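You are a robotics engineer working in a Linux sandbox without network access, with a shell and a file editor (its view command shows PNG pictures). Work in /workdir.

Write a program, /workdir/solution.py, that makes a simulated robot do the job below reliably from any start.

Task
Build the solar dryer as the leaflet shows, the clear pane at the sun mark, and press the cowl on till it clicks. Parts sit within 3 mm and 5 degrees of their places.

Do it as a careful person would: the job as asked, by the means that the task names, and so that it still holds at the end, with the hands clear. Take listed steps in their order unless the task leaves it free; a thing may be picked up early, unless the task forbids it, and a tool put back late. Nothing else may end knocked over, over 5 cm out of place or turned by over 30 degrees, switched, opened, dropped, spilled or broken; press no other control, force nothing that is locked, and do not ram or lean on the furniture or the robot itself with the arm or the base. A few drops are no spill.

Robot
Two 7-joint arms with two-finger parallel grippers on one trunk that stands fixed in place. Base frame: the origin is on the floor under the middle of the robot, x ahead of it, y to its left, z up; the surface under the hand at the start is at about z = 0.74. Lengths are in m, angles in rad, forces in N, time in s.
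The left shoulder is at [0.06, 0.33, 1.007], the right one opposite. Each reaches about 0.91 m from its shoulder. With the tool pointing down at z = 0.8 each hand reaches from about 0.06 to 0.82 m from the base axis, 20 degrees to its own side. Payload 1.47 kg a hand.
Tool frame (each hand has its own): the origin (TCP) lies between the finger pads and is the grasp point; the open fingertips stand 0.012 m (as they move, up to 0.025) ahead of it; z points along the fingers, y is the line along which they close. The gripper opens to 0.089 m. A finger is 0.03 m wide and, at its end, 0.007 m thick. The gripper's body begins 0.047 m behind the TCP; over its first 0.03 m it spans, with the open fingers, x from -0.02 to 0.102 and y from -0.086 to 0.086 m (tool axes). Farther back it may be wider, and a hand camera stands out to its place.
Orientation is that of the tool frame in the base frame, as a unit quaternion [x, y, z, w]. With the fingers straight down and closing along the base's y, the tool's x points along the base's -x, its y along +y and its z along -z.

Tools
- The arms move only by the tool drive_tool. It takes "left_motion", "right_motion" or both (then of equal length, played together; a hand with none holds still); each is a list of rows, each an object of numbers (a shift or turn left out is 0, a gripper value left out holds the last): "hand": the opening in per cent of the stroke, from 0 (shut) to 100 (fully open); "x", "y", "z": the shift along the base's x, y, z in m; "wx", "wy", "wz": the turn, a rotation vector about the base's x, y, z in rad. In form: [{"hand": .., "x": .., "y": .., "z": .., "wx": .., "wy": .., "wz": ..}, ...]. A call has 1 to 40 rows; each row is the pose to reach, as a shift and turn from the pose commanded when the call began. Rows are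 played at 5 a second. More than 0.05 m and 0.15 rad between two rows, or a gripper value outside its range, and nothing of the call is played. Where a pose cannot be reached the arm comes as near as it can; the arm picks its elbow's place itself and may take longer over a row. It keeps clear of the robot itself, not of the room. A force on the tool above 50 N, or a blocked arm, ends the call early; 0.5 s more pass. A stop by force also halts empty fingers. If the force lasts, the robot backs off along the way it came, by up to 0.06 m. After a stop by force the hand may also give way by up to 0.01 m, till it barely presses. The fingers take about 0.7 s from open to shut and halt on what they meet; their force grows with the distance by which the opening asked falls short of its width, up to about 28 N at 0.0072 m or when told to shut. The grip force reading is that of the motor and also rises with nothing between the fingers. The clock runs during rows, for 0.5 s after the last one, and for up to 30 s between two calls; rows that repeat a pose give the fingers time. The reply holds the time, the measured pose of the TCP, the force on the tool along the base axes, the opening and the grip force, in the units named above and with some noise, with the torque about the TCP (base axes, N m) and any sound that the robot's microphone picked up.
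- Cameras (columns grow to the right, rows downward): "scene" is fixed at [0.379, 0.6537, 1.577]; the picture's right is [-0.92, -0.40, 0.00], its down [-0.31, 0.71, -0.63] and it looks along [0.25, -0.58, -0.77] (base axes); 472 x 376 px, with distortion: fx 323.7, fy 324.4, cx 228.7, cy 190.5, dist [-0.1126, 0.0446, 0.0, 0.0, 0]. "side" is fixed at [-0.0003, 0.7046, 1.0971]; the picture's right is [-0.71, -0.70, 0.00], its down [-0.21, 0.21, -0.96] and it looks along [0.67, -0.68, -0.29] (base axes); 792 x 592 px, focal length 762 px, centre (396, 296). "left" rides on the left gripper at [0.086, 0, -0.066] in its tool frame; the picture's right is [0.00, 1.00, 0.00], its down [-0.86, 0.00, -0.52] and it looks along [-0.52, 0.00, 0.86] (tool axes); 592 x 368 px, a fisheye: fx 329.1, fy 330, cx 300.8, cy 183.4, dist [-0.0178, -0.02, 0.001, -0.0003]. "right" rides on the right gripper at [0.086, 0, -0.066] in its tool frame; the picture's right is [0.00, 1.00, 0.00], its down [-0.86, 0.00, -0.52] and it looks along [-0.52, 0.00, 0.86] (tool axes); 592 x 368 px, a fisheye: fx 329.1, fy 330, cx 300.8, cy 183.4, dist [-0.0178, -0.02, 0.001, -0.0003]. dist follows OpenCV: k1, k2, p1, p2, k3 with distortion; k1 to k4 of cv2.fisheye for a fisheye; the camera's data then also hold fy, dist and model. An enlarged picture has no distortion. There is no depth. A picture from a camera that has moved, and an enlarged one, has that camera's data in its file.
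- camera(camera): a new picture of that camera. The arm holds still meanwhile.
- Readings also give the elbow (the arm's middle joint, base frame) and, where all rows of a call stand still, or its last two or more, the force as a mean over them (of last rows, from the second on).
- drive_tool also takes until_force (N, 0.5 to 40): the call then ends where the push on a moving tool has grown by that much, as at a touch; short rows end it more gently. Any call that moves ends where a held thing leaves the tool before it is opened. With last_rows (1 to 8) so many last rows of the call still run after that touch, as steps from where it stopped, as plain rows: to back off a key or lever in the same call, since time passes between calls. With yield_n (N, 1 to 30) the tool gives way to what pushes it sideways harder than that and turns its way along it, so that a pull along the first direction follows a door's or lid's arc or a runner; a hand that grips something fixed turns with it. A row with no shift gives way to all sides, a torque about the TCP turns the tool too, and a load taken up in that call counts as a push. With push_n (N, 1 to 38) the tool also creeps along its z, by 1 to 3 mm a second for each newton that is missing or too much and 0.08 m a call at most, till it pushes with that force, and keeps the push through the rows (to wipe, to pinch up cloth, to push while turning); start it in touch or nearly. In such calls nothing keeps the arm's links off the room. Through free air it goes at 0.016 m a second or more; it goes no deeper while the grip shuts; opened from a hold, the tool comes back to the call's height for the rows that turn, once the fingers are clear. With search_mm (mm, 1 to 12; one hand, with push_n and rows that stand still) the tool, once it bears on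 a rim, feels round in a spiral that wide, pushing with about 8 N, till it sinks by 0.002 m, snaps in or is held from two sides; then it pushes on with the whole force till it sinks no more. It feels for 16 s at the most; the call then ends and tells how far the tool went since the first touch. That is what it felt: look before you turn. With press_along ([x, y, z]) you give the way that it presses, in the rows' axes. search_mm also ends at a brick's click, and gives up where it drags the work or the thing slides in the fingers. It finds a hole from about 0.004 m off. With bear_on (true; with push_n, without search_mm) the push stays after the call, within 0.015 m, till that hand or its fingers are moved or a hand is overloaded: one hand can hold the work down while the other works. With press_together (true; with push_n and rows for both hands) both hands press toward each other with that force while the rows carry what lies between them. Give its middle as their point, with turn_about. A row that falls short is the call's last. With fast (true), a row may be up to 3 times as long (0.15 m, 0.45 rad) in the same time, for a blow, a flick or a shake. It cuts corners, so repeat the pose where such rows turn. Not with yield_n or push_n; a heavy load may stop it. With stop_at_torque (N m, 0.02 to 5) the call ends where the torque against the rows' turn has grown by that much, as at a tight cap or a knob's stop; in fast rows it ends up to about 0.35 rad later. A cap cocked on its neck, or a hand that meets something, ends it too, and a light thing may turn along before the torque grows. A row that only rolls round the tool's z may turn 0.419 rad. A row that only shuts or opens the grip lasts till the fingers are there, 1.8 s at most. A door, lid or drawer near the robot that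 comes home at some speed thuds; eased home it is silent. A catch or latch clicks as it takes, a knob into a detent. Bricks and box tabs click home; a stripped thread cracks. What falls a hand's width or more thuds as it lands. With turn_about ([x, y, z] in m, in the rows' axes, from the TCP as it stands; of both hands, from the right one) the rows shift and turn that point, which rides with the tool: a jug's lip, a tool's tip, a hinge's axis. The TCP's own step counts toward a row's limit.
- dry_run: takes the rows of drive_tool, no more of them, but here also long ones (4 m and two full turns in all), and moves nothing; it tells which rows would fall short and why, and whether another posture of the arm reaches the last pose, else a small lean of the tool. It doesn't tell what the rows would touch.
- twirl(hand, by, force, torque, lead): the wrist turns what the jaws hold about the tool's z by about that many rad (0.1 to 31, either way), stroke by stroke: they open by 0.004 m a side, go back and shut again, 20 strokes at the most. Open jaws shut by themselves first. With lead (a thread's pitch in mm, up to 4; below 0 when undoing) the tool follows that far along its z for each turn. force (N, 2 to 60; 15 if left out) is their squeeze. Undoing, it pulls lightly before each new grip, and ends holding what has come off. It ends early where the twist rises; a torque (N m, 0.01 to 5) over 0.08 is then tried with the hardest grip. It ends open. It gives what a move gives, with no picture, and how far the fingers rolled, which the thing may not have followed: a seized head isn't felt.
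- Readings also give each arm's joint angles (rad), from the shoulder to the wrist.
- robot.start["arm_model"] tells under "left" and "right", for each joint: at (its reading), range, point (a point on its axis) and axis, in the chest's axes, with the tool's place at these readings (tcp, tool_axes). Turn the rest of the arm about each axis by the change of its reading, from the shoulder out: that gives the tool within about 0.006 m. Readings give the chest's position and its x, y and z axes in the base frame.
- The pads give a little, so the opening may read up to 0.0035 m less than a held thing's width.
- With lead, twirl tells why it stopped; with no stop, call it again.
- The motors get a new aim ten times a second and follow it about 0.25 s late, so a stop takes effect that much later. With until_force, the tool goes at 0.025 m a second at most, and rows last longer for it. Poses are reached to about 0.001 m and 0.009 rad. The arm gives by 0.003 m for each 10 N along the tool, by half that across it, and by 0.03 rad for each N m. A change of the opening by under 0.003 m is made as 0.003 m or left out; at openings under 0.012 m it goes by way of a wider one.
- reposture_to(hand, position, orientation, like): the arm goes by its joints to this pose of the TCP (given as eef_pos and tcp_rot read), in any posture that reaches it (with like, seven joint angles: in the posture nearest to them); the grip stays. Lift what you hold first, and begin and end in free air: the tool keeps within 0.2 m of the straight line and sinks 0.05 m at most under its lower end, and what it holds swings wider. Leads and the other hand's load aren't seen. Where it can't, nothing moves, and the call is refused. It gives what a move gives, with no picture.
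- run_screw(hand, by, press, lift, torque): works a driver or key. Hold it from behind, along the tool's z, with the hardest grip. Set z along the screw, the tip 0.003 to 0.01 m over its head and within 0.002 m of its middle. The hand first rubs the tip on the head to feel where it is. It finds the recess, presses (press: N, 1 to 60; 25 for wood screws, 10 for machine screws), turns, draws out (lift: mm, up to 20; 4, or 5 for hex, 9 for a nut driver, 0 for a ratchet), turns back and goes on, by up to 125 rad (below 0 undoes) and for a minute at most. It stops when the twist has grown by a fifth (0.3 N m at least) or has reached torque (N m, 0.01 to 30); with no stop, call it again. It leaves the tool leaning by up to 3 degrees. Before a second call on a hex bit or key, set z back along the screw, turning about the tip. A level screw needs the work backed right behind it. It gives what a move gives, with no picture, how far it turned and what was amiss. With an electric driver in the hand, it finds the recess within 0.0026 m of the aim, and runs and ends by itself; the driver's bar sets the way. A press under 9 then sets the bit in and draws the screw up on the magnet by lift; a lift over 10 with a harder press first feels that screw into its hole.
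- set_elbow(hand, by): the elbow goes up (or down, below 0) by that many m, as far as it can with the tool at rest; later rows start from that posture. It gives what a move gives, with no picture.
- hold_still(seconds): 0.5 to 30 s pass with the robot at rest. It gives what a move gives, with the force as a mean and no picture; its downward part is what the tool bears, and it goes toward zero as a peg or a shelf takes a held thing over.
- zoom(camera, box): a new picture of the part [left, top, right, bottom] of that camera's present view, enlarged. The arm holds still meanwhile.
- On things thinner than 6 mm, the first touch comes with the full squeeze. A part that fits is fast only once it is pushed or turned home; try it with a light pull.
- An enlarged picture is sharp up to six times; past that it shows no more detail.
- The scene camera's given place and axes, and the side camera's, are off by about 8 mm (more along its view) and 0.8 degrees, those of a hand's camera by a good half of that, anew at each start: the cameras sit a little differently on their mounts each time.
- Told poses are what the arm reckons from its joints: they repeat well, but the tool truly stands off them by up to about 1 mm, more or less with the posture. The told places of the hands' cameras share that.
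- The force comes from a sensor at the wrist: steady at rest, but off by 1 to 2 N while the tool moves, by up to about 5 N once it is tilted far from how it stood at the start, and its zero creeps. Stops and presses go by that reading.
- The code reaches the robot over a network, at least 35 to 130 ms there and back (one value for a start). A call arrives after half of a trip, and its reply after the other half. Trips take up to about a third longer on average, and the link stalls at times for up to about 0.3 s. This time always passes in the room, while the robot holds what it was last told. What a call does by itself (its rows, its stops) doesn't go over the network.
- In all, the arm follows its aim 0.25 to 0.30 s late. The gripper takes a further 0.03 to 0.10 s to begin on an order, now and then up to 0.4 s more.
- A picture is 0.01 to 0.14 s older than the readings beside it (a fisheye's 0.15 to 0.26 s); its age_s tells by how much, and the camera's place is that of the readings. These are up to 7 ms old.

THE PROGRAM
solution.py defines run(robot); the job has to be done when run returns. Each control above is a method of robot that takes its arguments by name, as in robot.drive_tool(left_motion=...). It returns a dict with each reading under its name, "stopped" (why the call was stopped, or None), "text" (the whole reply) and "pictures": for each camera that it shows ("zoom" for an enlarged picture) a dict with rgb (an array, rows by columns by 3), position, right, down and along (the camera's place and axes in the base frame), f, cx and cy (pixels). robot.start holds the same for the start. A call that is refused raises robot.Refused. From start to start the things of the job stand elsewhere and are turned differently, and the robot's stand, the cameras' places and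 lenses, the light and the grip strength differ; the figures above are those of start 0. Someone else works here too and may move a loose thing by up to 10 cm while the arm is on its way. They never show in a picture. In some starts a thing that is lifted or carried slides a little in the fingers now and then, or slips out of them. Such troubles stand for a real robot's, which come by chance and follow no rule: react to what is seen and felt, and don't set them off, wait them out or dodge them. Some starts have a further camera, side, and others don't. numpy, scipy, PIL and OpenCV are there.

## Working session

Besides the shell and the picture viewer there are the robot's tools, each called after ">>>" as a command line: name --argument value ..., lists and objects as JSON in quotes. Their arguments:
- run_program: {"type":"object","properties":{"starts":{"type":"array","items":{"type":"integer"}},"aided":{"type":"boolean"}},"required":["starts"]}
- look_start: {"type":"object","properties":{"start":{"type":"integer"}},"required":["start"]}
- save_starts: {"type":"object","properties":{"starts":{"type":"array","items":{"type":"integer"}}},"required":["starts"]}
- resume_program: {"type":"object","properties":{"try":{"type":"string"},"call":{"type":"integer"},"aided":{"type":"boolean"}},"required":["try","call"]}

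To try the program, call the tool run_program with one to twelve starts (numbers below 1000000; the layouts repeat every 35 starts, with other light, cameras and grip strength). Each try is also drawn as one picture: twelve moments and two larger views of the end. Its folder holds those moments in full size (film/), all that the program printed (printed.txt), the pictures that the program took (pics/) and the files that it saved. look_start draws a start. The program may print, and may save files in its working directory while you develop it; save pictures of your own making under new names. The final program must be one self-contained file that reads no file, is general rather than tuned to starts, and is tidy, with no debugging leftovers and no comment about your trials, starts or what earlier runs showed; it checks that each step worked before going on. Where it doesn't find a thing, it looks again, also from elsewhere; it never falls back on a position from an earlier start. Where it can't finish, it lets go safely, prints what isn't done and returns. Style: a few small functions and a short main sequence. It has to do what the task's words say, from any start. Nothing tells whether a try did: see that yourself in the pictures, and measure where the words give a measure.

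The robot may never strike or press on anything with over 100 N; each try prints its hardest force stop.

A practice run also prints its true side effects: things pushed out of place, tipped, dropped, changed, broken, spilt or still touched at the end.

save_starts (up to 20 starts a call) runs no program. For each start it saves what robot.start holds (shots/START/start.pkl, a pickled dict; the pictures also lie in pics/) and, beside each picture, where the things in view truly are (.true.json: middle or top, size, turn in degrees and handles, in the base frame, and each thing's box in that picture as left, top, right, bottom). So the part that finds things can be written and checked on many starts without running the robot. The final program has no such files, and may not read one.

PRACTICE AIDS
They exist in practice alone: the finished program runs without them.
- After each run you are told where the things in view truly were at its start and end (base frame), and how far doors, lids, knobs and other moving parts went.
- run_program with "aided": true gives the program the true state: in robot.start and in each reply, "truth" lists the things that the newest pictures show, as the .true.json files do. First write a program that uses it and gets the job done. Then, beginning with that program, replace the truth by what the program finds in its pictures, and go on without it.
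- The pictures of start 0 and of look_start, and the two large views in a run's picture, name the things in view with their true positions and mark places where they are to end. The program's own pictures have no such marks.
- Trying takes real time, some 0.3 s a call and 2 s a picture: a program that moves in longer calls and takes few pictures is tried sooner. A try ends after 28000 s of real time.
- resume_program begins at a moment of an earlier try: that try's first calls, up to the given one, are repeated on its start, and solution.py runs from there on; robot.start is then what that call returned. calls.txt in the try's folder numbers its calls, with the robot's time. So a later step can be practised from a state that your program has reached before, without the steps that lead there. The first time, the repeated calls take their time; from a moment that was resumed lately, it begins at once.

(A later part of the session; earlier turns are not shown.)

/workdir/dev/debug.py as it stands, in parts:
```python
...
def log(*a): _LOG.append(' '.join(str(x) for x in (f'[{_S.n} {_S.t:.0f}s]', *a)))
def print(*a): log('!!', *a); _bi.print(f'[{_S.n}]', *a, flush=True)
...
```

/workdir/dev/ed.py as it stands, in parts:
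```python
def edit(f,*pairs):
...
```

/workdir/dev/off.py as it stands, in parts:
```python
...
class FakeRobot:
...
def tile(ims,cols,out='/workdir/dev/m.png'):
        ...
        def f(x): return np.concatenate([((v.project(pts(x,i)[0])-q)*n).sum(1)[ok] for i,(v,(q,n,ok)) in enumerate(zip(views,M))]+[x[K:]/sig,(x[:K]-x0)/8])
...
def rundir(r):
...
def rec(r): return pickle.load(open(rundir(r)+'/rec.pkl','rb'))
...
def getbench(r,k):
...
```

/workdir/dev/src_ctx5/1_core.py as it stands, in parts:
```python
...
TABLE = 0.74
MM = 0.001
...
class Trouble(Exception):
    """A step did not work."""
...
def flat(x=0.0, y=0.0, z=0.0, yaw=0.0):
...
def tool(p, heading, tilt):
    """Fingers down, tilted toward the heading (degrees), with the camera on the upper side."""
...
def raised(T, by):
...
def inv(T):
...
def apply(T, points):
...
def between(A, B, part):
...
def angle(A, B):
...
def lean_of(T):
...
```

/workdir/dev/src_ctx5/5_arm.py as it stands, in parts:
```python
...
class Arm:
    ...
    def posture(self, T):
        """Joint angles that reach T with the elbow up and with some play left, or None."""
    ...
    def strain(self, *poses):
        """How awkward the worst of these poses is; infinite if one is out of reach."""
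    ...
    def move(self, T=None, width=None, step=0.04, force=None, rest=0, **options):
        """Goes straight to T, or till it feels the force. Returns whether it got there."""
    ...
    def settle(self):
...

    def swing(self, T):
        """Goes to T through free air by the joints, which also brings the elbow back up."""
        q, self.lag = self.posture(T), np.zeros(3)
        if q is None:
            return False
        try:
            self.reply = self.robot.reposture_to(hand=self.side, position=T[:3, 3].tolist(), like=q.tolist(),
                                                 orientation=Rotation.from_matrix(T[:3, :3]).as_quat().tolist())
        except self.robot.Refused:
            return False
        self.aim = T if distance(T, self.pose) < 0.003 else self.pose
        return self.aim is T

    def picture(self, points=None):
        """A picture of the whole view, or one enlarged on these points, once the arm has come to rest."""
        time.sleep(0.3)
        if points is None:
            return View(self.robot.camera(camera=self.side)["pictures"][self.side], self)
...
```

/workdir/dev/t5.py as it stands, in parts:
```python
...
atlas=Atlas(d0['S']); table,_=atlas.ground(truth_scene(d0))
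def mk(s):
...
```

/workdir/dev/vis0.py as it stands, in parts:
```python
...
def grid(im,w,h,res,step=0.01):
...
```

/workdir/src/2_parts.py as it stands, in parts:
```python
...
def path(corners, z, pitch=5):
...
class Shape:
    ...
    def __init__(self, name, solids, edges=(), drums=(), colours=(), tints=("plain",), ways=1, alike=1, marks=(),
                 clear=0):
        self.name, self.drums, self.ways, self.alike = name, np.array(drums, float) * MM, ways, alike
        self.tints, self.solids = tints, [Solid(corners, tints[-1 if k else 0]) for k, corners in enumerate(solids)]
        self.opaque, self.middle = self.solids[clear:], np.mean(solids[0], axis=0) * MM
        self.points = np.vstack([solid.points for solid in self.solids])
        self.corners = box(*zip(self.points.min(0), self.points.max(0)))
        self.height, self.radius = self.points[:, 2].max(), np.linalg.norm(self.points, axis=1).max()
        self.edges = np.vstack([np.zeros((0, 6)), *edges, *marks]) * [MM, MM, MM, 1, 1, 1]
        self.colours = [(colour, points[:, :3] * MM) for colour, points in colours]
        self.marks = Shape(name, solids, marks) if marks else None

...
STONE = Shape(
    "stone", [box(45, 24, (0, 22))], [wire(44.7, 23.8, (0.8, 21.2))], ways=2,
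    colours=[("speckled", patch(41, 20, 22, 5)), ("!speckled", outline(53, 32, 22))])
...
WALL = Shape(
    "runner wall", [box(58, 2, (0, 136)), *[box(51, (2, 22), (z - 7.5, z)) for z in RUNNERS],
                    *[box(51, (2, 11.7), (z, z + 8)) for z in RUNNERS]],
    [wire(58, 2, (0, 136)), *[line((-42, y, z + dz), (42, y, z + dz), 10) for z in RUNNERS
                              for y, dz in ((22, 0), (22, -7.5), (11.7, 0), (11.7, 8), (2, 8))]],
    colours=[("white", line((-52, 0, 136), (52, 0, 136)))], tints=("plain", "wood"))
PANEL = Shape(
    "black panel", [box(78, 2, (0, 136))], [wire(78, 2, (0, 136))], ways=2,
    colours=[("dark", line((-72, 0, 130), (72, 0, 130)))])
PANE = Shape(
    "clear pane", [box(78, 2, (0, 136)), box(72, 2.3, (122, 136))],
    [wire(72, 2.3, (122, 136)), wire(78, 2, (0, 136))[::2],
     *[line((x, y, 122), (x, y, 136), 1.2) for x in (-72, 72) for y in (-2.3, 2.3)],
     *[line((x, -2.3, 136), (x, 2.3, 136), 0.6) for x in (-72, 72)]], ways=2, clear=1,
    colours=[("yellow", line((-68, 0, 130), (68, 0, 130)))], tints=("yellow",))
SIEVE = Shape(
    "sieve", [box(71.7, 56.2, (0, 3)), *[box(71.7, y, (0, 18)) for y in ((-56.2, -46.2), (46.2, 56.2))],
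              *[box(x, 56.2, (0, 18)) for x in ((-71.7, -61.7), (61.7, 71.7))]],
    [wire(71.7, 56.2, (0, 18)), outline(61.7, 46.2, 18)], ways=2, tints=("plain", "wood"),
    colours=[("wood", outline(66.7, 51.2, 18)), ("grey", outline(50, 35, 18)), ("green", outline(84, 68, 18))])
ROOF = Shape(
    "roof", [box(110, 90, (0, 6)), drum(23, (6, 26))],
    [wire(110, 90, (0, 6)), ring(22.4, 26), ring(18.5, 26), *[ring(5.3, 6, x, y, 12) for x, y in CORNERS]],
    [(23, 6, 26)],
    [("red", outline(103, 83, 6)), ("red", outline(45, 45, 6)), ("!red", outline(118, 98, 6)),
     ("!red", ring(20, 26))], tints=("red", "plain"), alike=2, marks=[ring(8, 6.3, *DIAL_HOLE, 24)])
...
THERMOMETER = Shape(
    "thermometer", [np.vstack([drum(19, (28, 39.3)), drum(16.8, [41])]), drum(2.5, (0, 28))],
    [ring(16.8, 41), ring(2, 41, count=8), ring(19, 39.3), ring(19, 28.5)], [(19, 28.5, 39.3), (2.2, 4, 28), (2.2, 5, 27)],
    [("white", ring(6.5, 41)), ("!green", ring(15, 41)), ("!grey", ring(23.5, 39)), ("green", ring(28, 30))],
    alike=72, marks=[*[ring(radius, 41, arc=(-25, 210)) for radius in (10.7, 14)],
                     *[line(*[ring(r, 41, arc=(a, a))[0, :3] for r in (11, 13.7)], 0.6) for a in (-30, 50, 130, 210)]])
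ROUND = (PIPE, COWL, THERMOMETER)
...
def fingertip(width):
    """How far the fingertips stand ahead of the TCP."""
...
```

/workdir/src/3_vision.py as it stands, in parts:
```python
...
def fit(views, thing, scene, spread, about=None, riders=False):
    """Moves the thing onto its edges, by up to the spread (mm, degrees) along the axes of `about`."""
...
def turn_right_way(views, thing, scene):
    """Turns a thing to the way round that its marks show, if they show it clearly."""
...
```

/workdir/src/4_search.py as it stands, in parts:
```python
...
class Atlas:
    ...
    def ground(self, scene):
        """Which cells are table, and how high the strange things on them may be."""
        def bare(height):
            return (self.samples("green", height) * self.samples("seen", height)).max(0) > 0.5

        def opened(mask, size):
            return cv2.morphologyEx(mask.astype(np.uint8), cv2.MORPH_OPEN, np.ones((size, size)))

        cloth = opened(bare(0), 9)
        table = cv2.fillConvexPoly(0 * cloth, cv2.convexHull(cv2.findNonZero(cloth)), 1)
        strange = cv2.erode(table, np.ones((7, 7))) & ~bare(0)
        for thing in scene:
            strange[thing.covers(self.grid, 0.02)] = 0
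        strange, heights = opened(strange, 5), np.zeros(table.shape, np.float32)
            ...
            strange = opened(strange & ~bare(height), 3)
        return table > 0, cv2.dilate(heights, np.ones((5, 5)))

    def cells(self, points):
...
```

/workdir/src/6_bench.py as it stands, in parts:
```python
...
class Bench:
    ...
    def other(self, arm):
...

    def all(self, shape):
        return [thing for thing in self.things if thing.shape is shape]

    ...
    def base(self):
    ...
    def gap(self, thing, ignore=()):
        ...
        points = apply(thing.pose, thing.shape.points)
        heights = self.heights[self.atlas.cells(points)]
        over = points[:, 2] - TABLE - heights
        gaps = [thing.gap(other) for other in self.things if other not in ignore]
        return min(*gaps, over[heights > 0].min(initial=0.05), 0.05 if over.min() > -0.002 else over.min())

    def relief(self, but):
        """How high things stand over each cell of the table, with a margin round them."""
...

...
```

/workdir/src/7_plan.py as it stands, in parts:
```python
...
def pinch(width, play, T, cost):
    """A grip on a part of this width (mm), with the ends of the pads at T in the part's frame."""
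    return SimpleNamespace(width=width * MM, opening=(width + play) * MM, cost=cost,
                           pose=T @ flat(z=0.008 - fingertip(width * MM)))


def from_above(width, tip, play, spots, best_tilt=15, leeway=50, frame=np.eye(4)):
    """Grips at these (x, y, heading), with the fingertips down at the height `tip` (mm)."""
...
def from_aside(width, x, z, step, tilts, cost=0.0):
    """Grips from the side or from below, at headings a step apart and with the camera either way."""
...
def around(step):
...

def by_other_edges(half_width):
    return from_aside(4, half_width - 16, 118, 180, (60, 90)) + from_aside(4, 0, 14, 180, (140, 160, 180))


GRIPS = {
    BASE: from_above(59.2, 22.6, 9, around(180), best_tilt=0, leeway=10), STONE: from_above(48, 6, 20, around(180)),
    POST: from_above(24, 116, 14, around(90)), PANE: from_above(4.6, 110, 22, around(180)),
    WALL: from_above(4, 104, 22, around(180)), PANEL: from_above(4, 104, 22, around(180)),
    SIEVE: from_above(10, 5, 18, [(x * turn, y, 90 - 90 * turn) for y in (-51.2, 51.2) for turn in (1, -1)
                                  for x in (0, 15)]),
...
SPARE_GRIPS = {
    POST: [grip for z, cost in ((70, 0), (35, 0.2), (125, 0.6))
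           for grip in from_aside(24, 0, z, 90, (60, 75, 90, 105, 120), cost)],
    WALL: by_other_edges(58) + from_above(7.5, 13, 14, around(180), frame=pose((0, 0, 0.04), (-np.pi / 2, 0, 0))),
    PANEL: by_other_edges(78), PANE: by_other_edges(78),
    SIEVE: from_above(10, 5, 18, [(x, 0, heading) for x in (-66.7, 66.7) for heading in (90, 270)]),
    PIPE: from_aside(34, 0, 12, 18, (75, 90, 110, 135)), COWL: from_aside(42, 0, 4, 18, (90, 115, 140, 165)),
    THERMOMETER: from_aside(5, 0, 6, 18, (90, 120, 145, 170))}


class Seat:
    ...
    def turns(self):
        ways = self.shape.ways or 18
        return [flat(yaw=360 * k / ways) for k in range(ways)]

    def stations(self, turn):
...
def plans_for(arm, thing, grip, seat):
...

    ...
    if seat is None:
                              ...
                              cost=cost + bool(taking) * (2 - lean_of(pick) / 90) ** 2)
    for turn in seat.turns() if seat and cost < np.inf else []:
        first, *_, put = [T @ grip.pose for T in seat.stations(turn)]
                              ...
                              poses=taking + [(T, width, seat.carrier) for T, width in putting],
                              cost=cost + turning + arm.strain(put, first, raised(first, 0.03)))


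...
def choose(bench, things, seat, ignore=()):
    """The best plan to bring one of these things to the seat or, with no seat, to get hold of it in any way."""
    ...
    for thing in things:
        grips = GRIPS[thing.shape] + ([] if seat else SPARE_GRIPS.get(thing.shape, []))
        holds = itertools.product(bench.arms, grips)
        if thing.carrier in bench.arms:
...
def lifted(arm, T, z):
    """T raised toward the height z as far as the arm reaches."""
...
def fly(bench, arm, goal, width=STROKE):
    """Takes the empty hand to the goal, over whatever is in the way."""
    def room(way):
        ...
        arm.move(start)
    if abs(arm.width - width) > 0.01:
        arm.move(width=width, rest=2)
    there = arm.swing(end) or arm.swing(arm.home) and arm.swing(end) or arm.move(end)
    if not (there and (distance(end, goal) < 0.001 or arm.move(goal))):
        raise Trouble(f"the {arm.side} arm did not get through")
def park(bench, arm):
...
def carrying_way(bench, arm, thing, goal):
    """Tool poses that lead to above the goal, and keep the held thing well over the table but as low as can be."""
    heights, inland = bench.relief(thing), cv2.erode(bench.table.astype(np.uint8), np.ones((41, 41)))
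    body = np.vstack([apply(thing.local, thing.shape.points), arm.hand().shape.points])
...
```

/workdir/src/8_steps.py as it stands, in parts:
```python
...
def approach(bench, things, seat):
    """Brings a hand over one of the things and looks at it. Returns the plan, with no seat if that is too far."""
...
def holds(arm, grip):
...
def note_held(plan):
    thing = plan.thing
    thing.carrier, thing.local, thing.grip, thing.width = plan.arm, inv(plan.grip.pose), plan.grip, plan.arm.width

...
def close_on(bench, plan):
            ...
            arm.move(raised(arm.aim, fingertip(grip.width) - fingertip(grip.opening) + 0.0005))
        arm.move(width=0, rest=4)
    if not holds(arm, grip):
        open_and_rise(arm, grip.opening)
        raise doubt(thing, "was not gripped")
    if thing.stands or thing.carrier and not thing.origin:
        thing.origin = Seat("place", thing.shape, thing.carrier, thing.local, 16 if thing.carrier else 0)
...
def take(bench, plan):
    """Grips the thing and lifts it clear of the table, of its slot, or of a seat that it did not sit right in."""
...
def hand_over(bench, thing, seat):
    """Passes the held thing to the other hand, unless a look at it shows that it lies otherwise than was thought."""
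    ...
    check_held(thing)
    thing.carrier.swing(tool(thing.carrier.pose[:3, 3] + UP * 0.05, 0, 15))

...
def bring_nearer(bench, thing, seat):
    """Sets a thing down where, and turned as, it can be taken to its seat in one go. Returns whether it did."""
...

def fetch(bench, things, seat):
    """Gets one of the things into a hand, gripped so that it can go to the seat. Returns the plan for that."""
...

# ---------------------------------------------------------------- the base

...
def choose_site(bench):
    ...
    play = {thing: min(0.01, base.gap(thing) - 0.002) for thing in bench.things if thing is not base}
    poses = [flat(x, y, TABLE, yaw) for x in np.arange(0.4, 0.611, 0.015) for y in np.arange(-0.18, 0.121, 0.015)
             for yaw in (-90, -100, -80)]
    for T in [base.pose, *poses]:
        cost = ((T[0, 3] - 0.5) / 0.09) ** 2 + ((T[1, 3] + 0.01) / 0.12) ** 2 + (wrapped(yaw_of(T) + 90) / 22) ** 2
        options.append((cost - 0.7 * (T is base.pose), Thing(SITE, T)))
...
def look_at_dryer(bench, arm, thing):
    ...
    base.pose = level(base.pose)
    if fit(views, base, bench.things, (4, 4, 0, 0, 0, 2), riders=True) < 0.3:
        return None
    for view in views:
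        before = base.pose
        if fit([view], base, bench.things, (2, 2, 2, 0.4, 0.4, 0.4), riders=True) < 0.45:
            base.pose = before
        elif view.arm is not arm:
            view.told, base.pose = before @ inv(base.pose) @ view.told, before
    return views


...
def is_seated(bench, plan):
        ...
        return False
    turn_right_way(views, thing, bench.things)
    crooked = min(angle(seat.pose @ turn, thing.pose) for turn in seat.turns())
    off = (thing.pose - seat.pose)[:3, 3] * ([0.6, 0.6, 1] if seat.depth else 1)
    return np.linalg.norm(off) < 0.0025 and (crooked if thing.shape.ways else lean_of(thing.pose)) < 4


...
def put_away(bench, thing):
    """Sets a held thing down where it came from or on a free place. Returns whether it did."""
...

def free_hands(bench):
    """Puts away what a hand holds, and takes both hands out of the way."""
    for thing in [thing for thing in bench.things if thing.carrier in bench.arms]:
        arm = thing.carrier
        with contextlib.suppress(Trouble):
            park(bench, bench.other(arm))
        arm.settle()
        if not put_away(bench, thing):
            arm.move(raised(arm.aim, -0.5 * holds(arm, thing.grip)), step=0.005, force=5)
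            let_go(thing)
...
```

```bash
cd /workdir && cp -r src dev/src_ctx6 && cat > /tmp/e1.py <<'EOF'
import sys; sys.path.insert(0,'dev'); from ed import *
edit('2_parts.py',
"""        self.edges = np.vstack([np.zeros((0, 6)), *edges, *marks])""",
"""        self.bulk = np.mean(solids[clear], axis=0) * MM
        self.extent = np.linalg.norm(self.points - self.bulk, axis=1).max()
        self.edges = np.vstack([np.zeros((0, 6)), *edges, *marks])""")
edit('4_search.py',
'''"""Which cells are table, and how high the strange things on them may be."""''',
'''"""Which cells are table, and how high the strange things on them may be (below 0 before the table)."""''',
"""        return table > 0, cv2.dilate(heights, np.ones((5, 5)))""",
"""        before = (np.cumsum(cv2.dilate(table, np.ones((5, 5))), axis=0) == 0) & table.any(0)
        return table > 0, np.where(before, np.float32(-0.2), cv2.dilate(heights, np.ones((5, 5))))""")
edit('6_bench.py',
"""    def relief(self, but):""", """    def near_edge(self, y):
        \"\"\"The x at which the table begins.\"\"\"
        column = self.atlas.cells(np.array([0.5, y]))[1]
        return self.atlas.grid[self.table[:, column].argmax(), column, 0]

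    def relief(self, ignore):""",
"""        heights = self.heights
        for points in [apply(thing.pose, solid.points) for thing in self.things if thing is not but
""", """        heights = np.maximum(self.heights, 0)
        for points in [apply(thing.pose, solid.points) for thing in self.things if thing not in ignore
""",
"""    def all(self, shape):""", """    def held(self, *arms):
        return [thing for thing in self.things if thing.carrier in (arms or self.arms)]

    def all(self, shape):""")
edit('5_arm.py',
"""    def swing(self, T):
        \"\"\"Goes to T through free air by the joints""", """    def reposture(self, T):
        \"\"\"Goes to T through free air by the joints""",
"""        return self.aim is T

""", """        return self.aim is T

    def swing(self, T):
        return self.reposture(T) or self.reposture(self.home) and self.reposture(T) or self.move(T)

""")
edit('7_plan.py',
"""    return SimpleNamespace(width=width * MM, opening=(width + play) * MM, cost=cost,
                           pose=T @ flat(z=0.008 - fingertip(width * MM)))
""", """    T = T @ flat(z=0.008 - fingertip(width * MM))
    return SimpleNamespace(width=width * MM, opening=(width + play) * MM, cost=cost, pose=T, held=T)
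""",
"""def by_other_edges(half_width):
    return from_aside(4, half_width - 16, 118, 180, (60, 90)) + from_aside(4, 0, 14, 180, (140, 160, 180))


""", """def by_edges(shape, skews):
    \"\"\"Grips on a slab's faces, over each of its edges. With a skew the slab only falls into line as it is lifted.\"\"\"
    frame, half_length, half_width, thickness = SLABS[shape]
    inward, grips = pose(w=np.radians(120) / np.sqrt(3) * np.ones(3)), []
    for side, end, roll, skew in itertools.product(range(4), (0, 1, -1), (0, 180), np.radians(skews)):
        out, along = (half_width, half_length) if side % 2 else (half_length, half_width)
        if shape is not WALL or end or side % 2:
            depth = 13 if skew else 25
            gap = (thickness + depth * abs(np.sin(skew))) / np.cos(skew)
            edge = frame @ flat(yaw=90 * side) @ flat(-out * MM, end * (along - 17) * MM) @ inward @ flat(yaw=roll)
            grip = pinch(thickness, gap - thickness + (7 if skew else 20), edge @ flat(z=(depth - 8) * MM),
                         0.2 * abs(end) + 0.8 * bool(skew))
            if skew:
                grip.pose = edge @ flat(z=depth * MM / 2) @ pose(w=(skew, 0, 0)) @ flat(
                    z=depth * MM / 2 - fingertip(grip.opening))
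            grips.append(grip)
    return grips


UPRIGHT = pose((0, 0, 0.068), (np.pi / 2, 0, 0))
SLABS = {WALL: (UPRIGHT, 58, 68, 4), PANEL: (UPRIGHT, 78, 68, 4), PANE: (UPRIGHT, 78, 68, 4.3),
         SIEVE: (flat(z=0.009), 71.7, 56.2, 18), ROOF: (flat(z=0.003), 110, 90, 6), STONE: (flat(z=0.011), 45, 24, 22)}
""",
"""    WALL: by_other_edges(58) + from_above(7.5, 13, 14, around(180), frame=pose((0, 0, 0.04), (-np.pi / 2, 0, 0))),
    PANEL: by_other_edges(78), PANE: by_other_edges(78),
""", """    WALL: from_above(7.5, 13, 14, around(180), frame=pose((0, 0, 0.04), (-np.pi / 2, 0, 0))),
""",
"""    THERMOMETER: from_aside(5, 0, 6, 18, (90, 120, 145, 170))}
""", """    THERMOMETER: from_aside(5, 0, 6, 18, (90, 120, 145, 170)) + from_aside(38, 0, 34.5, 18, (70, 90), 0.4)}
SPARE_GRIPS |= {shape: SPARE_GRIPS.get(shape, []) + by_edges(shape, [0]) for shape in SLABS}
SCOOPS = {shape: by_edges(shape, (20, -20, 38, -38)) for shape in SLABS}
""",
"""        ways = self.shape.ways or 18
        return [flat(yaw=360 * k / ways) for k in range(ways)]
""", """        \"\"\"The turns that the part may have, each with a cost. A dial that is turned aside still does its job.\"\"\"
        if self.shape is THERMOMETER:
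            return [(flat(yaw=yaw), 1.5 * bool(yaw) + abs(yaw) / 180) for yaw in range(-160, 181, 20)]
        ways = self.shape.ways or 18
        return [(flat(yaw=360 * k / ways), 0) for k in range(ways)]
""",
"""    for turn in seat.turns() if seat and cost < np.inf else []:""",
"""    for turn, extra in seat.turns() if seat and cost < np.inf else []:""",
"""cost=cost + turning + arm.strain(put, first, raised(first, 0.03)))""",
"""cost=cost + extra + turning + arm.strain(put, first, raised(first, 0.03)))""",
"""        grips = GRIPS[thing.shape] + ([] if seat else SPARE_GRIPS.get(thing.shape, []))
""", """        grips = GRIPS[thing.shape] + ([] if seat else SPARE_GRIPS.get(thing.shape, []) + SCOOPS.get(thing.shape, []))
""",
'''"""Takes the empty hand to the goal, over whatever is in the way."""''',
'''"""Takes the hand to the goal, over whatever is in the way, and opens it if it is empty."""''',
"""    if abs(arm.width - width) > 0.01:
        arm.move(width=width, rest=2)
    there = arm.swing(end) or arm.swing(arm.home) and arm.swing(end) or arm.move(end)
    if not (there and (distance""", """    if abs(arm.width - width) > 0.01 and not bench.held(arm):
        arm.move(width=width, rest=2)
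    if not (arm.swing(end) and (distance""",
"bench.relief(thing)", "bench.relief([thing])")
edit('8_steps.py',
"plan.arm, inv(plan.grip.pose), plan.grip", "plan.arm, inv(plan.grip.held), plan.grip",
"""        arm.move(width=0, rest=4)
    if not holds(arm, grip):
        open_and_rise""", """        arm.move(width=0, rest=4)
        if grip.held is not grip.pose:
            arm.move(lifted(arm, arm.aim, arm.aim[2, 3] + 0.11), step=0.005, force=20)
    if not holds(arm, grip):
        open_and_rise""",
"thing.carrier.swing(tool(thing.carrier.pose", "thing.carrier.reposture(tool(thing.carrier.pose",
"""    poses = [flat(x, y, TABLE, yaw) for x in np.arange(0.4, 0.611, 0.015)""",
"""    best_x = np.clip(bench.near_edge(0) + 0.18, 0.5, 0.57)
    poses = [flat(x, y, TABLE, yaw) for x in np.arange(0.4, 0.63, 0.015)""",
"((T[0, 3] - 0.5) / 0.09) ** 2", "((T[0, 3] - best_x) / 0.09) ** 2",
"""    if fit(views, base, bench.things, (4, 4, 0, 0, 0, 2), riders=True) < 0.3:
        return None
    for view in views:
        before = base.pose
        if fit([view], base, bench.things, (2, 2, 2, 0.4, 0.4, 0.4), riders=True) < 0.45:
            base.pose = before
        elif view.arm is not arm:
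            view.told, base.pose = before @ inv(base.pose) @ view.told, before
    return views
""", """    there = fit(views, base, bench.things, (4, 4, 0, 0, 0, 2), riders=True) > 0.3
    for view in views:
        before = base.pose
        score = fit([view], base, bench.things, (3, 3, 3, 0.4, 0.4, 0.4), riders=True)
        there = there or score > 0.36
        if score < 0.36:
            base.pose = before
        elif view.arm is not arm:
            view.told, base.pose = before @ inv(base.pose) @ view.told, before
    return views if there else None
""",
"""    turn_right_way(views, thing, bench.things)
    crooked = min(angle(seat.pose @ turn, thing.pose) for turn in seat.turns())
    off = (thing.pose - seat.pose)[:3, 3] * ([0.6, 0.6, 1] if seat.depth else 1)
    return np.linalg.norm(off) < 0.0025 and (crooked if thing.shape.ways else lean_of(thing.pose)) < 4
""", """    crooked = lean_of(thing.pose)
    if thing.shape not in ROUND:
        turn_right_way(views, thing, bench.things)
        crooked = min(angle(seat.pose @ turn, thing.pose) for turn, _ in seat.turns())
    off = (thing.pose - seat.pose)[:3, 3] * ([0.6, 0.6, 1] if seat.depth else 1)
    return np.linalg.norm(off) < 0.0025 and crooked < 4
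""")
between('8_steps.py', "def fetch(bench", "# ---------------------------------------------------------------- the base", '''def pick_up(bench, things, seat):
    """Takes one of the things, if it can with a grip that serves the seat. Returns the plan."""
    plan = approach(bench, things, seat)
    if not plan.seat and bring_nearer(bench, plan.thing, seat):
        plan = approach(bench, [plan.thing], seat)
    seat.part = plan.thing
    take(bench, plan)
    return plan


def fetch(bench, things, seat):
    """Gets one of the things into a hand, gripped so that it can go to the seat. Returns the plan for that."""
    plan = choose(bench, things, seat) if bench.held() else pick_up(bench, things, seat)
    for _ in range(6):
        if plan and plan.seat:
            return plan
        hand_over(bench, seat.part, seat)
        plan = choose(bench, [seat.part], seat)
    raise Trouble(f"the {seat.name} could not be gripped the right way")


''')
edit('8_steps.py',
'''def free_hands(bench):
    """Puts away what a hand holds, and takes both hands out of the way."""
    for thing in [thing for thing in bench.things if thing.carrier in bench.arms]:
        arm = thing.carrier
        with contextlib.suppress(Trouble):
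            park(bench, bench.other(arm))
        arm.settle()
        if not put_away(bench, thing):
''', '''def free_hands(bench, keep=None):
    """Puts away what a hand holds, unless that is to be kept, and takes both hands out of the way."""
    for thing in bench.held():
        arm = thing.carrier
        with contextlib.suppress(Trouble):
            park(bench, bench.other(arm))
        arm.settle()
        if not (thing is keep and holds(arm, thing.grip) or put_away(bench, thing)):
''',
"""            free_hands(bench)
            with contextlib""", """            dial = next((each.part for each in arguments[:1] if each.shape is THERMOMETER), None)
            free_hands(bench, keep=dial if tries_left > 2 else None)
            with contextlib""")
EOF
python /tmp/e1.py && dev/build.sh && cat dev/t5.py dev/t10.py dev/t11.py
```

```text
2123 solution.py
exec(open('/workdir/dev/off.py').read())
# offline planning on the truth of all saved starts
d0=loadrun(RUNS[1]); eyes=pickle.load(open('/workdir/dev/eyes.pkl','rb'))
for v in d0['S']: v.hands=[Thing(hand_shape(STROKE),vtcp(v))]
for h,a in d0['arms'].items(): a.eye_error=eyes[RUNS[1],h]
atlas=Atlas(d0['S']); table,_=atlas.ground(truth_scene(d0))
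def mk(s):
    d=shot(s); b=Bench(FakeRobot(d['start'])); b.things=truth_scene(d); b.atlas,b.table,b.heights=atlas,table,np.zeros(table.shape,np.float32)
    for arm in b.arms:
        T=arm.home; arm.aim=T
        arm.reply=dict(arm.reply); arm.reply[arm.side+'_eef_pos']=T[:3,3]; arm.reply[arm.side+'_tcp_rot']=Rotation.from_matrix(T[:3,:3]).as_quat(); arm.reply[arm.side+'_joint angles']=arm.posture(T)
    return b
def draw(im,t,col,T=None):
    for so in t.shape.solids[:2]:
        P=apply(t.pose if T is None else T,so.points); uv=np.c_[(0.7-P[:,1])*330,(1.05-P[:,0])*330].astype(np.int32)
        cv2.polylines(im,[cv2.convexHull(uv)],True,col,1)
def planall(b,full=True):
    out=[]; im=np.full((290,480,3),255,np.uint8)
    for t in b.things: draw(im,t,(0,0,0))
    for _ in range(8):
        site,way,near=choose_site(b)
        if not near: break
        t=near[0]; T=next(free_places(b,t,t.pose[:2,3],(0,45,-45,90),[site,way]))[0]; p=choose(b,[t],on_table(t.shape,T))
        out.append(f'shift {t.shape.name} {distance(T,t.pose)*100:.0f}cm {p and round(p.cost,2)}'); t.pose=T; draw(im,t,(0,160,0))
    draw(im,site,(255,0,0)); draw(im,way,(0,0,255))
    p=choose(b,[b.base],on_table(BASE,site.pose))
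    out.append(f'base {show(b.base.pose)[[0,1,5]].round()} -> {show(site.pose)[[0,1,5]].round()} {p and (p.arm.side[0],round(p.cost,2))}'); b.base.pose=site.pose
    seats=leaflet(b)
    for s in seats if full else []:
        things=[t for t in b.all(s.shape) if t not in [e.part for e in seats]]
        p=choose(b,things,s); t=p.thing if p else things[0]
        if not p:
            def mv(b,t,T):
                q=choose(b,[t],on_table(t.shape,T))
                if q: out.append(f'[nearer {q.arm.side[0]}{q.cost:.1f} {show(T)[[0,1,5]].round()}]'); t.pose=T
                return q is not None
            globals()['move_to']=mv
            try: bring_nearer(b,t,s); p=choose(b,things,s)
            except Trouble: pass
        out.append(f'{s.name[:3]}:{p.arm.side[0]}{p.cost:.1f}' if p else f'{s.name}:NONE')
        t.carrier=s.carrier; t.local=s.local; s.part=t
    return out,im
if __name__=='__main__':
    ims=[]
    for s in map(int,sys.argv[2:]):
        t0=time.time()
        try:
            out,im=planall(mk(s),sys.argv[1]=='1'); cv2.putText(im,str(s),(5,20),0,.7,(0,0,0)); ims.append(im)
        except Exception as e: out=[repr(e)]
        print(s,' '.join(out),f'({time.time()-t0:.0f}s)',flush=True)
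    tile(ims,4)
exec(open('/workdir/dev/t5.py').read().split("if __name__")[0])
# offline: plan the recovery of parts lying in some way
def sim(s,shape,lean,yaw,xy,roll=0):
    b=mk(s); b.base.pose=flat(.52,-.03,TABLE,-90); seats=leaflet(b)
    b.things=[t for t in b.things if t.root is b.base or t.shape is shape or t.root.shape in(RACK,STAND) or t.shape is ROOF or b.base.gap(t)>0.02]
    for seat in seats:
        t=[t for t in b.all(seat.shape) if t not in [e.part for e in seats]]
        if seat.shape is shape: t=t[0]; break
        if t: t=t[0]; t.carrier=seat.carrier; t.local=seat.local; seat.part=t
    t.carrier=None; T=flat(*xy,0,yaw)@pose(w=(np.radians(lean),0,0))@flat(yaw=roll); T[2,3]=TABLE-apply(T,shape.points)[:,2].min(); t.pose=T
    t0=time.time(); p=choose(b,[t],seat) or choose(b,[t],None)
    out=[shape.name,lean,yaw]
    if not p: return print(*out,'no pick')
    out+=[f'pick {p.arm.side[0]} {p.cost:.2f} z={p.grip.pose[2,3]*1000:.0f} tilt {180-lean_of(t.pose@p.grip.pose):.0f}']
    for _ in range(4):
        t.carrier,t.local,t.grip=p.arm,inv(p.grip.pose),p.grip
        if p.seat: out+=['OK']; break
        try: p=choose_meeting(b,t,seat)
        except Trouble as e: out+=[str(e)]; break
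        G=p.place@p.grip.pose; H=p.place@inv(t.local)
        out+=[f'-> {p.arm.side[0]} {p.cost:.2f} q5/6/7 {np.degrees(t.carrier.posture(H)[4:]).round()} {np.degrees(p.arm.posture(G)[4:]).round()}']
    print(*out,f'{time.time()-t0:.0f}s',flush=True)
for a in [(THERMOMETER,180,0),(THERMOMETER,180,130),(THERMOMETER,59,0),(THERMOMETER,59,90),(THERMOMETER,59,-90),(POST,90,0),(POST,90,90),(POST,90,-90),(PIPE,90,0),(PIPE,90,-90),(COWL,157,0),(COWL,95,90),(COWL,95,-90),(WALL,90,0),(WALL,90,90),(PANEL,40,0)]:
    sim(4,a[0],a[1],a[2],(.5,-.36))
# offline finder test: lists all (survey fit, close fit) pairs in runs and reruns both hunts
exec(open('/workdir/dev/off.py').read())
import re
ims=[]
for r in sys.argv[1:]:
    r,_,only=r.partition(':'); F=rec(r)['fits']; seen=set()
    for k,f in enumerate(F):
        name=f['scene'][f['thing']][0]; ids=tuple(v['n'] for v in f['views'])
        if only and str(k) not in only.split(','): continue
        survey=tuple(f['spread'])==(8,)*6; close=f['spread'][3] in(9,6) and f['scene'][f['thing']][2] is None and len({v['side'] for v in f['views']})==1
        if (ids,name) in seen or not(survey or close): continue
        seen.add((ids,name)); b,g=getbench(r,k); t=g.thing; t0=time.time()
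        if survey:
            tr=Traces(b,g.views,t); out=[]
            for T in [*tr.hunt(0.02+t.shape.radius/4),Atlas(g.views).search(t,b.things,1)[0][1]]:
                t.pose=T; e=fit(g.views,t,b.things,(8,)*6,pose(t.middle)); out.append(((e+.2)*tr.score(t.pose),e,tr.score(t.pose),(t.middle*1000).round()))
            print(r,k,name,'survey',*[f'{e:.2f}*{c:.2f} {m}' for s,e,c,m in sorted(out,key=lambda x:-x[0])[:3]],f'{time.time()-t0:.0f}s',flush=True)
        else:
            m=t.middle; s=examine(b,g.views,t)
            print(r,k,name,f'   close {s:.2f} e={agreement(g.views,[t],b.things):.2f}',(m*1000).round(),'->',(t.corners.mean(0)*1000).round(),f'lean {lean_of(t.pose):.0f} yaw {yaw_of(t.pose):.0f}',f'{time.time()-t0:.0f}s',flush=True)
            ims.append(overlay(g.views[len(g.views)//2],[t],b.things,0.5))
if ims: tile(ims,5,'/workdir/dev/m%s.png'%os.environ.get('M',''))
```

```bash
cd /workdir && cat > /tmp/e2.py <<'EOF'
import sys; sys.path.insert(0,'dev'); from ed import *
edit('8_steps.py',
"""            dial = next((each.part for each in arguments[:1] if each.shape is THERMOMETER), None)
            free_hands(bench, keep=dial if tries_left > 2 else None)
""", """            free_hands(bench, keep=THERMOMETER if step is mount and tries_left > 2 else None)
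""", "thing is keep and", "thing.shape is keep and",
"unless that is to be kept,", "unless it is of the kind to keep,")
EOF
python /tmp/e2.py
cat > dev/t13.py <<'EOF'
exec(open('/workdir/dev/t5.py').read().split("if __name__")[0])
# which level approach directions are reachable at the table's near edge
b=mk(4); arm=b.arms[0]
for x in (0.24,0.30,0.38):
    print('x',x)
    for y in np.arange(-0.2,0.75,0.1):
        row=''
        for hd in range(-90,91,15):
            c=[]
            for roll in (90,-90):
                for tilt in (90,):
                    T=tool((x,y,TABLE),hd,tilt)@flat(yaw=roll); c.append(arm.strain(T,T@flat(z=-.06),raised(T,.1)))
            row+=' '+'/'.join('  -' if v==np.inf else f'{v:3.1f}' for v in c)
        print(f'{y:5.2f}',row)
EOF
python dev/t13.py
```

```text
x 0.24
-0.20    -/0.0   -/  - 0.0/  -   -/  -   -/  -   -/  -   -/  -   -/  -   -/  -   -/  -   -/  -   -/  -   -/  -
-0.10    -/0.1   -/  -   -/  - 0.1/  -   -/  -   -/  -   -/  -   -/  -   -/  -   -/  -   -/  -   -/  -   -/  -
 0.00    -/0.4   -/  -   -/  -   -/  - 0.3/  -   -/  -   -/  -   -/  -   -/  -   -/  -   -/  -   -/  -   -/  -
 0.10    -/  -   -/  -   -/  -   -/  -   -/  -   -/  -   -/  -   -/  -   -/  -   -/  -   -/  -   -/  -   -/  -
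 0.20  0.3/0.3   -/  -   -/  -   -/  -   -/  -   -/  -   -/  -   -/  -   -/  -   -/  -   -/  -   -/  - 0.0/0.0
 0.30  0.0/0.0 0.2/0.2 0.4/0.4   -/  -   -/  -   -/  -   -/  -   -/  -   -/  - 0.4/0.4 0.1/0.1 0.0/0.0 0.0/0.0
 0.40  0.0/0.0 0.0/0.0 0.0/0.0 0.2/0.2 0.4/0.4   -/  -   -/  -   -/  -   -/  -   -/  -   -/  - 0.4/0.4 0.1/0.1
 0.50  0.0/0.0 0.0/0.0 0.0/0.0 0.0/0.0 0.0/0.0 0.2/0.2   -/  -   -/  -   -/  -   -/  -   -/  -   -/  - 0.4/0.4
 0.60  0.2/0.2 0.0/0.0 0.0/0.0 0.0/0.0 0.0/0.0 0.0/0.0 0.1/0.1 0.3/0.3   -/  -   -/  -   -/  -   -/  -   -/  -
 0.70    -/  -   -/  -   -/  - 0.0/0.0 0.0/0.0 0.0/0.0 0.0/0.0   -/0.0   -/0.1   -/0.4   -/  -   -/  - 0.3/  -
x 0.3
-0.20    -/0.0   -/  -   -/  -   -/  -   -/  -   -/  -   -/  -   -/  -   -/  -   -/  -   -/  -   -/  -   -/  -
-0.10    -/0.0   -/0.1   -/  - 0.1/  -   -/  -   -/  -   -/  -   -/  -   -/  -   -/  -   -/  -   -/  -   -/  -
 0.00    -/0.1   -/0.4   -/  -   -/  - 0.3/  -   -/  -   -/  -   -/  -   -/  -   -/  -   -/  -   -/  -   -/  -
 0.10  0.2/0.2   -/  -   -/  -   -/  -   -/  -   -/  -   -/  -   -/  -   -/  -   -/  -   -/  -   -/  -   -/  -
 0.20  0.1/0.1 0.3/0.3   -/  -   -/  -   -/  -   -/  -   -/  - 0.4/0.4   -/  -   -/  -   -/  - 0.0/0.0 0.0/0.0
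 0.30  0.0/0.0 0.1/0.1 0.3/0.3   -/  -   -/  -   -/  -   -/  -   -/  -   -/  - 0.3/0.3 0.1/0.1 0.0/0.0 0.0/0.0
 0.40  0.0/0.0 0.0/0.0 0.0/0.0 0.1/0.1 0.4/0.4   -/  -   -/  -   -/  -   -/  -   -/  -   -/  - 0.2/0.2 0.0/0.0
 0.50  0.0/0.0 0.0/0.0 0.0/0.0 0.0/0.0 0.0/0.0 0.2/0.2   -/  -   -/  -   -/  -   -/  -   -/  - 0.4/0.4 0.1/0.1
 0.60    -/  - 0.0/0.0 0.0/0.0 0.0/0.0 0.0/0.0 0.0/0.0 0.1/0.1   -/0.3   -/  -   -/  -   -/  -   -/  - 0.2/  -
 0.70    -/  -   -/  -   -/  - 0.0/0.0 0.0/0.0 0.0/0.0 0.0/0.0   -/0.0   -/0.1   -/0.4   -/  - 0.3/  - 0.1/  -
x 0.38
-0.20    -/0.0   -/0.0   -/  - 0.0/  -   -/  -   -/  -   -/  -   -/  -   -/  -   -/  -   -/  -   -/  -   -/  -
-0.10    -/0.0   -/0.0   -/  -   -/  - 0.0/  -   -/  -   -/  -   -/  -   -/  -   -/  -   -/  -   -/  -   -/  -
 0.00    -/0.0   -/0.1   -/0.2   -/  - 0.2/  - 0.1/  -   -/  -   -/  -   -/  -   -/  -   -/  -   -/  -   -/  -
 0.10  0.0/0.0   -/0.1   -/0.4   -/  -   -/  -   -/  - 0.2/  - 0.0/  -   -/  -   -/  -   -/  - 0.0/0.0 0.5/0.5
 0.20  0.0/0.0 0.1/0.1   -/0.3   -/  -   -/  -   -/  -   -/  - 0.3/  - 0.1/0.1 0.0/0.0 0.0/0.0 0.0/0.0 0.0/0.0
 0.30  0.0/0.0 0.0/0.0 0.1/0.1   -/0.3   -/  -   -/  -   -/  -   -/  - 0.4/  - 0.1/0.1 0.0/0.0 0.0/0.0 0.0/0.0
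 0.40  0.0/0.0 0.0/0.0 0.0/0.0 0.0/0.0 0.3/0.3   -/  -   -/  -   -/  -   -/  -   -/  - 0.2/0.2 0.0/0.0 0.0/0.0
 0.50  0.0/0.0 0.0/0.0 0.0/0.0 0.0/0.0 0.0/0.0   -/0.2   -/  -   -/  -   -/  -   -/  - 0.4/  - 0.1/0.1 0.0/0.0
 0.60    -/  - 0.2/0.1 0.0/0.0 0.0/0.0 0.0/0.0 0.0/0.0   -/0.1   -/0.3   -/  -   -/  - 0.4/  - 0.1/  - 0.0/  -
 0.70    -/  -   -/  -   -/  - 0.0/0.0 0.0/0.0 0.0/0.0   -/0.0   -/0.0   -/0.1   -/  - 0.1/  - 0.0/  - 0.0/  -
```

```bash
cd /workdir && cat > dev/t14.py <<'EOF'
exec(open('/workdir/dev/off.py').read())
# top views of the recorded benches at the first fit after a given call
def topview(b,extra=()):
    im=np.where(b.table[...,None],200,255)*np.ones(3); im[b.heights>0]=(255,120,120); im[b.heights<0]=(220,220,255); im=cv2.resize(im.astype(np.uint8),None,fx=1.5,fy=1.5,interpolation=0)
    for t,col in [(t,(0,0,0)) for t in b.things]+list(extra):
        for so in t.shape.solids[:4]:
            uv=((apply(t.pose,so.points)[:,:2]-b.atlas.grid[0,0,:2])/.004*1.5)[:,::-1].astype(np.int32)
            cv2.polylines(im,[cv2.convexHull(uv)],True,col,1)
    return im[::-1,::-1][60:-30,50:-50].copy()
def benchat(r,name):
    n=int([l for l in open(rundir(r)+'/log.txt') if 'MOUNT '+name in l][0][1:].split()[0])
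    k=next(k for k,f in enumerate(rec(r)['fits']) if f['n']>n); b,f=getbench(r,k)
    before=(np.cumsum(cv2.dilate(b.table.astype(np.uint8),np.ones((5,5))),axis=0)==0)&b.table.any(0); b.heights=np.where(before,np.float32(-.2),b.heights)
    for arm in b.arms:
        T=arm.home; arm.aim=T
        arm.reply=dict(arm.reply); arm.reply[arm.side+'_eef_pos']=T[:3,3]; arm.reply[arm.side+'_tcp_rot']=Rotation.from_matrix(T[:3,:3]).as_quat(); arm.reply[arm.side+'_joint angles']=arm.posture(T)
    rec.cache_clear(); return b
RR=['021_start%d'%s for s in(4,13,14,15,16,17,18,19)]+['020_start%d'%s for s in(11,0,7,5)]
if __name__=='__main__':
    tile([topview(benchat(r,'black')) for r in RR],3)
EOF
python dev/t14.py
```

```text
(no output)
```

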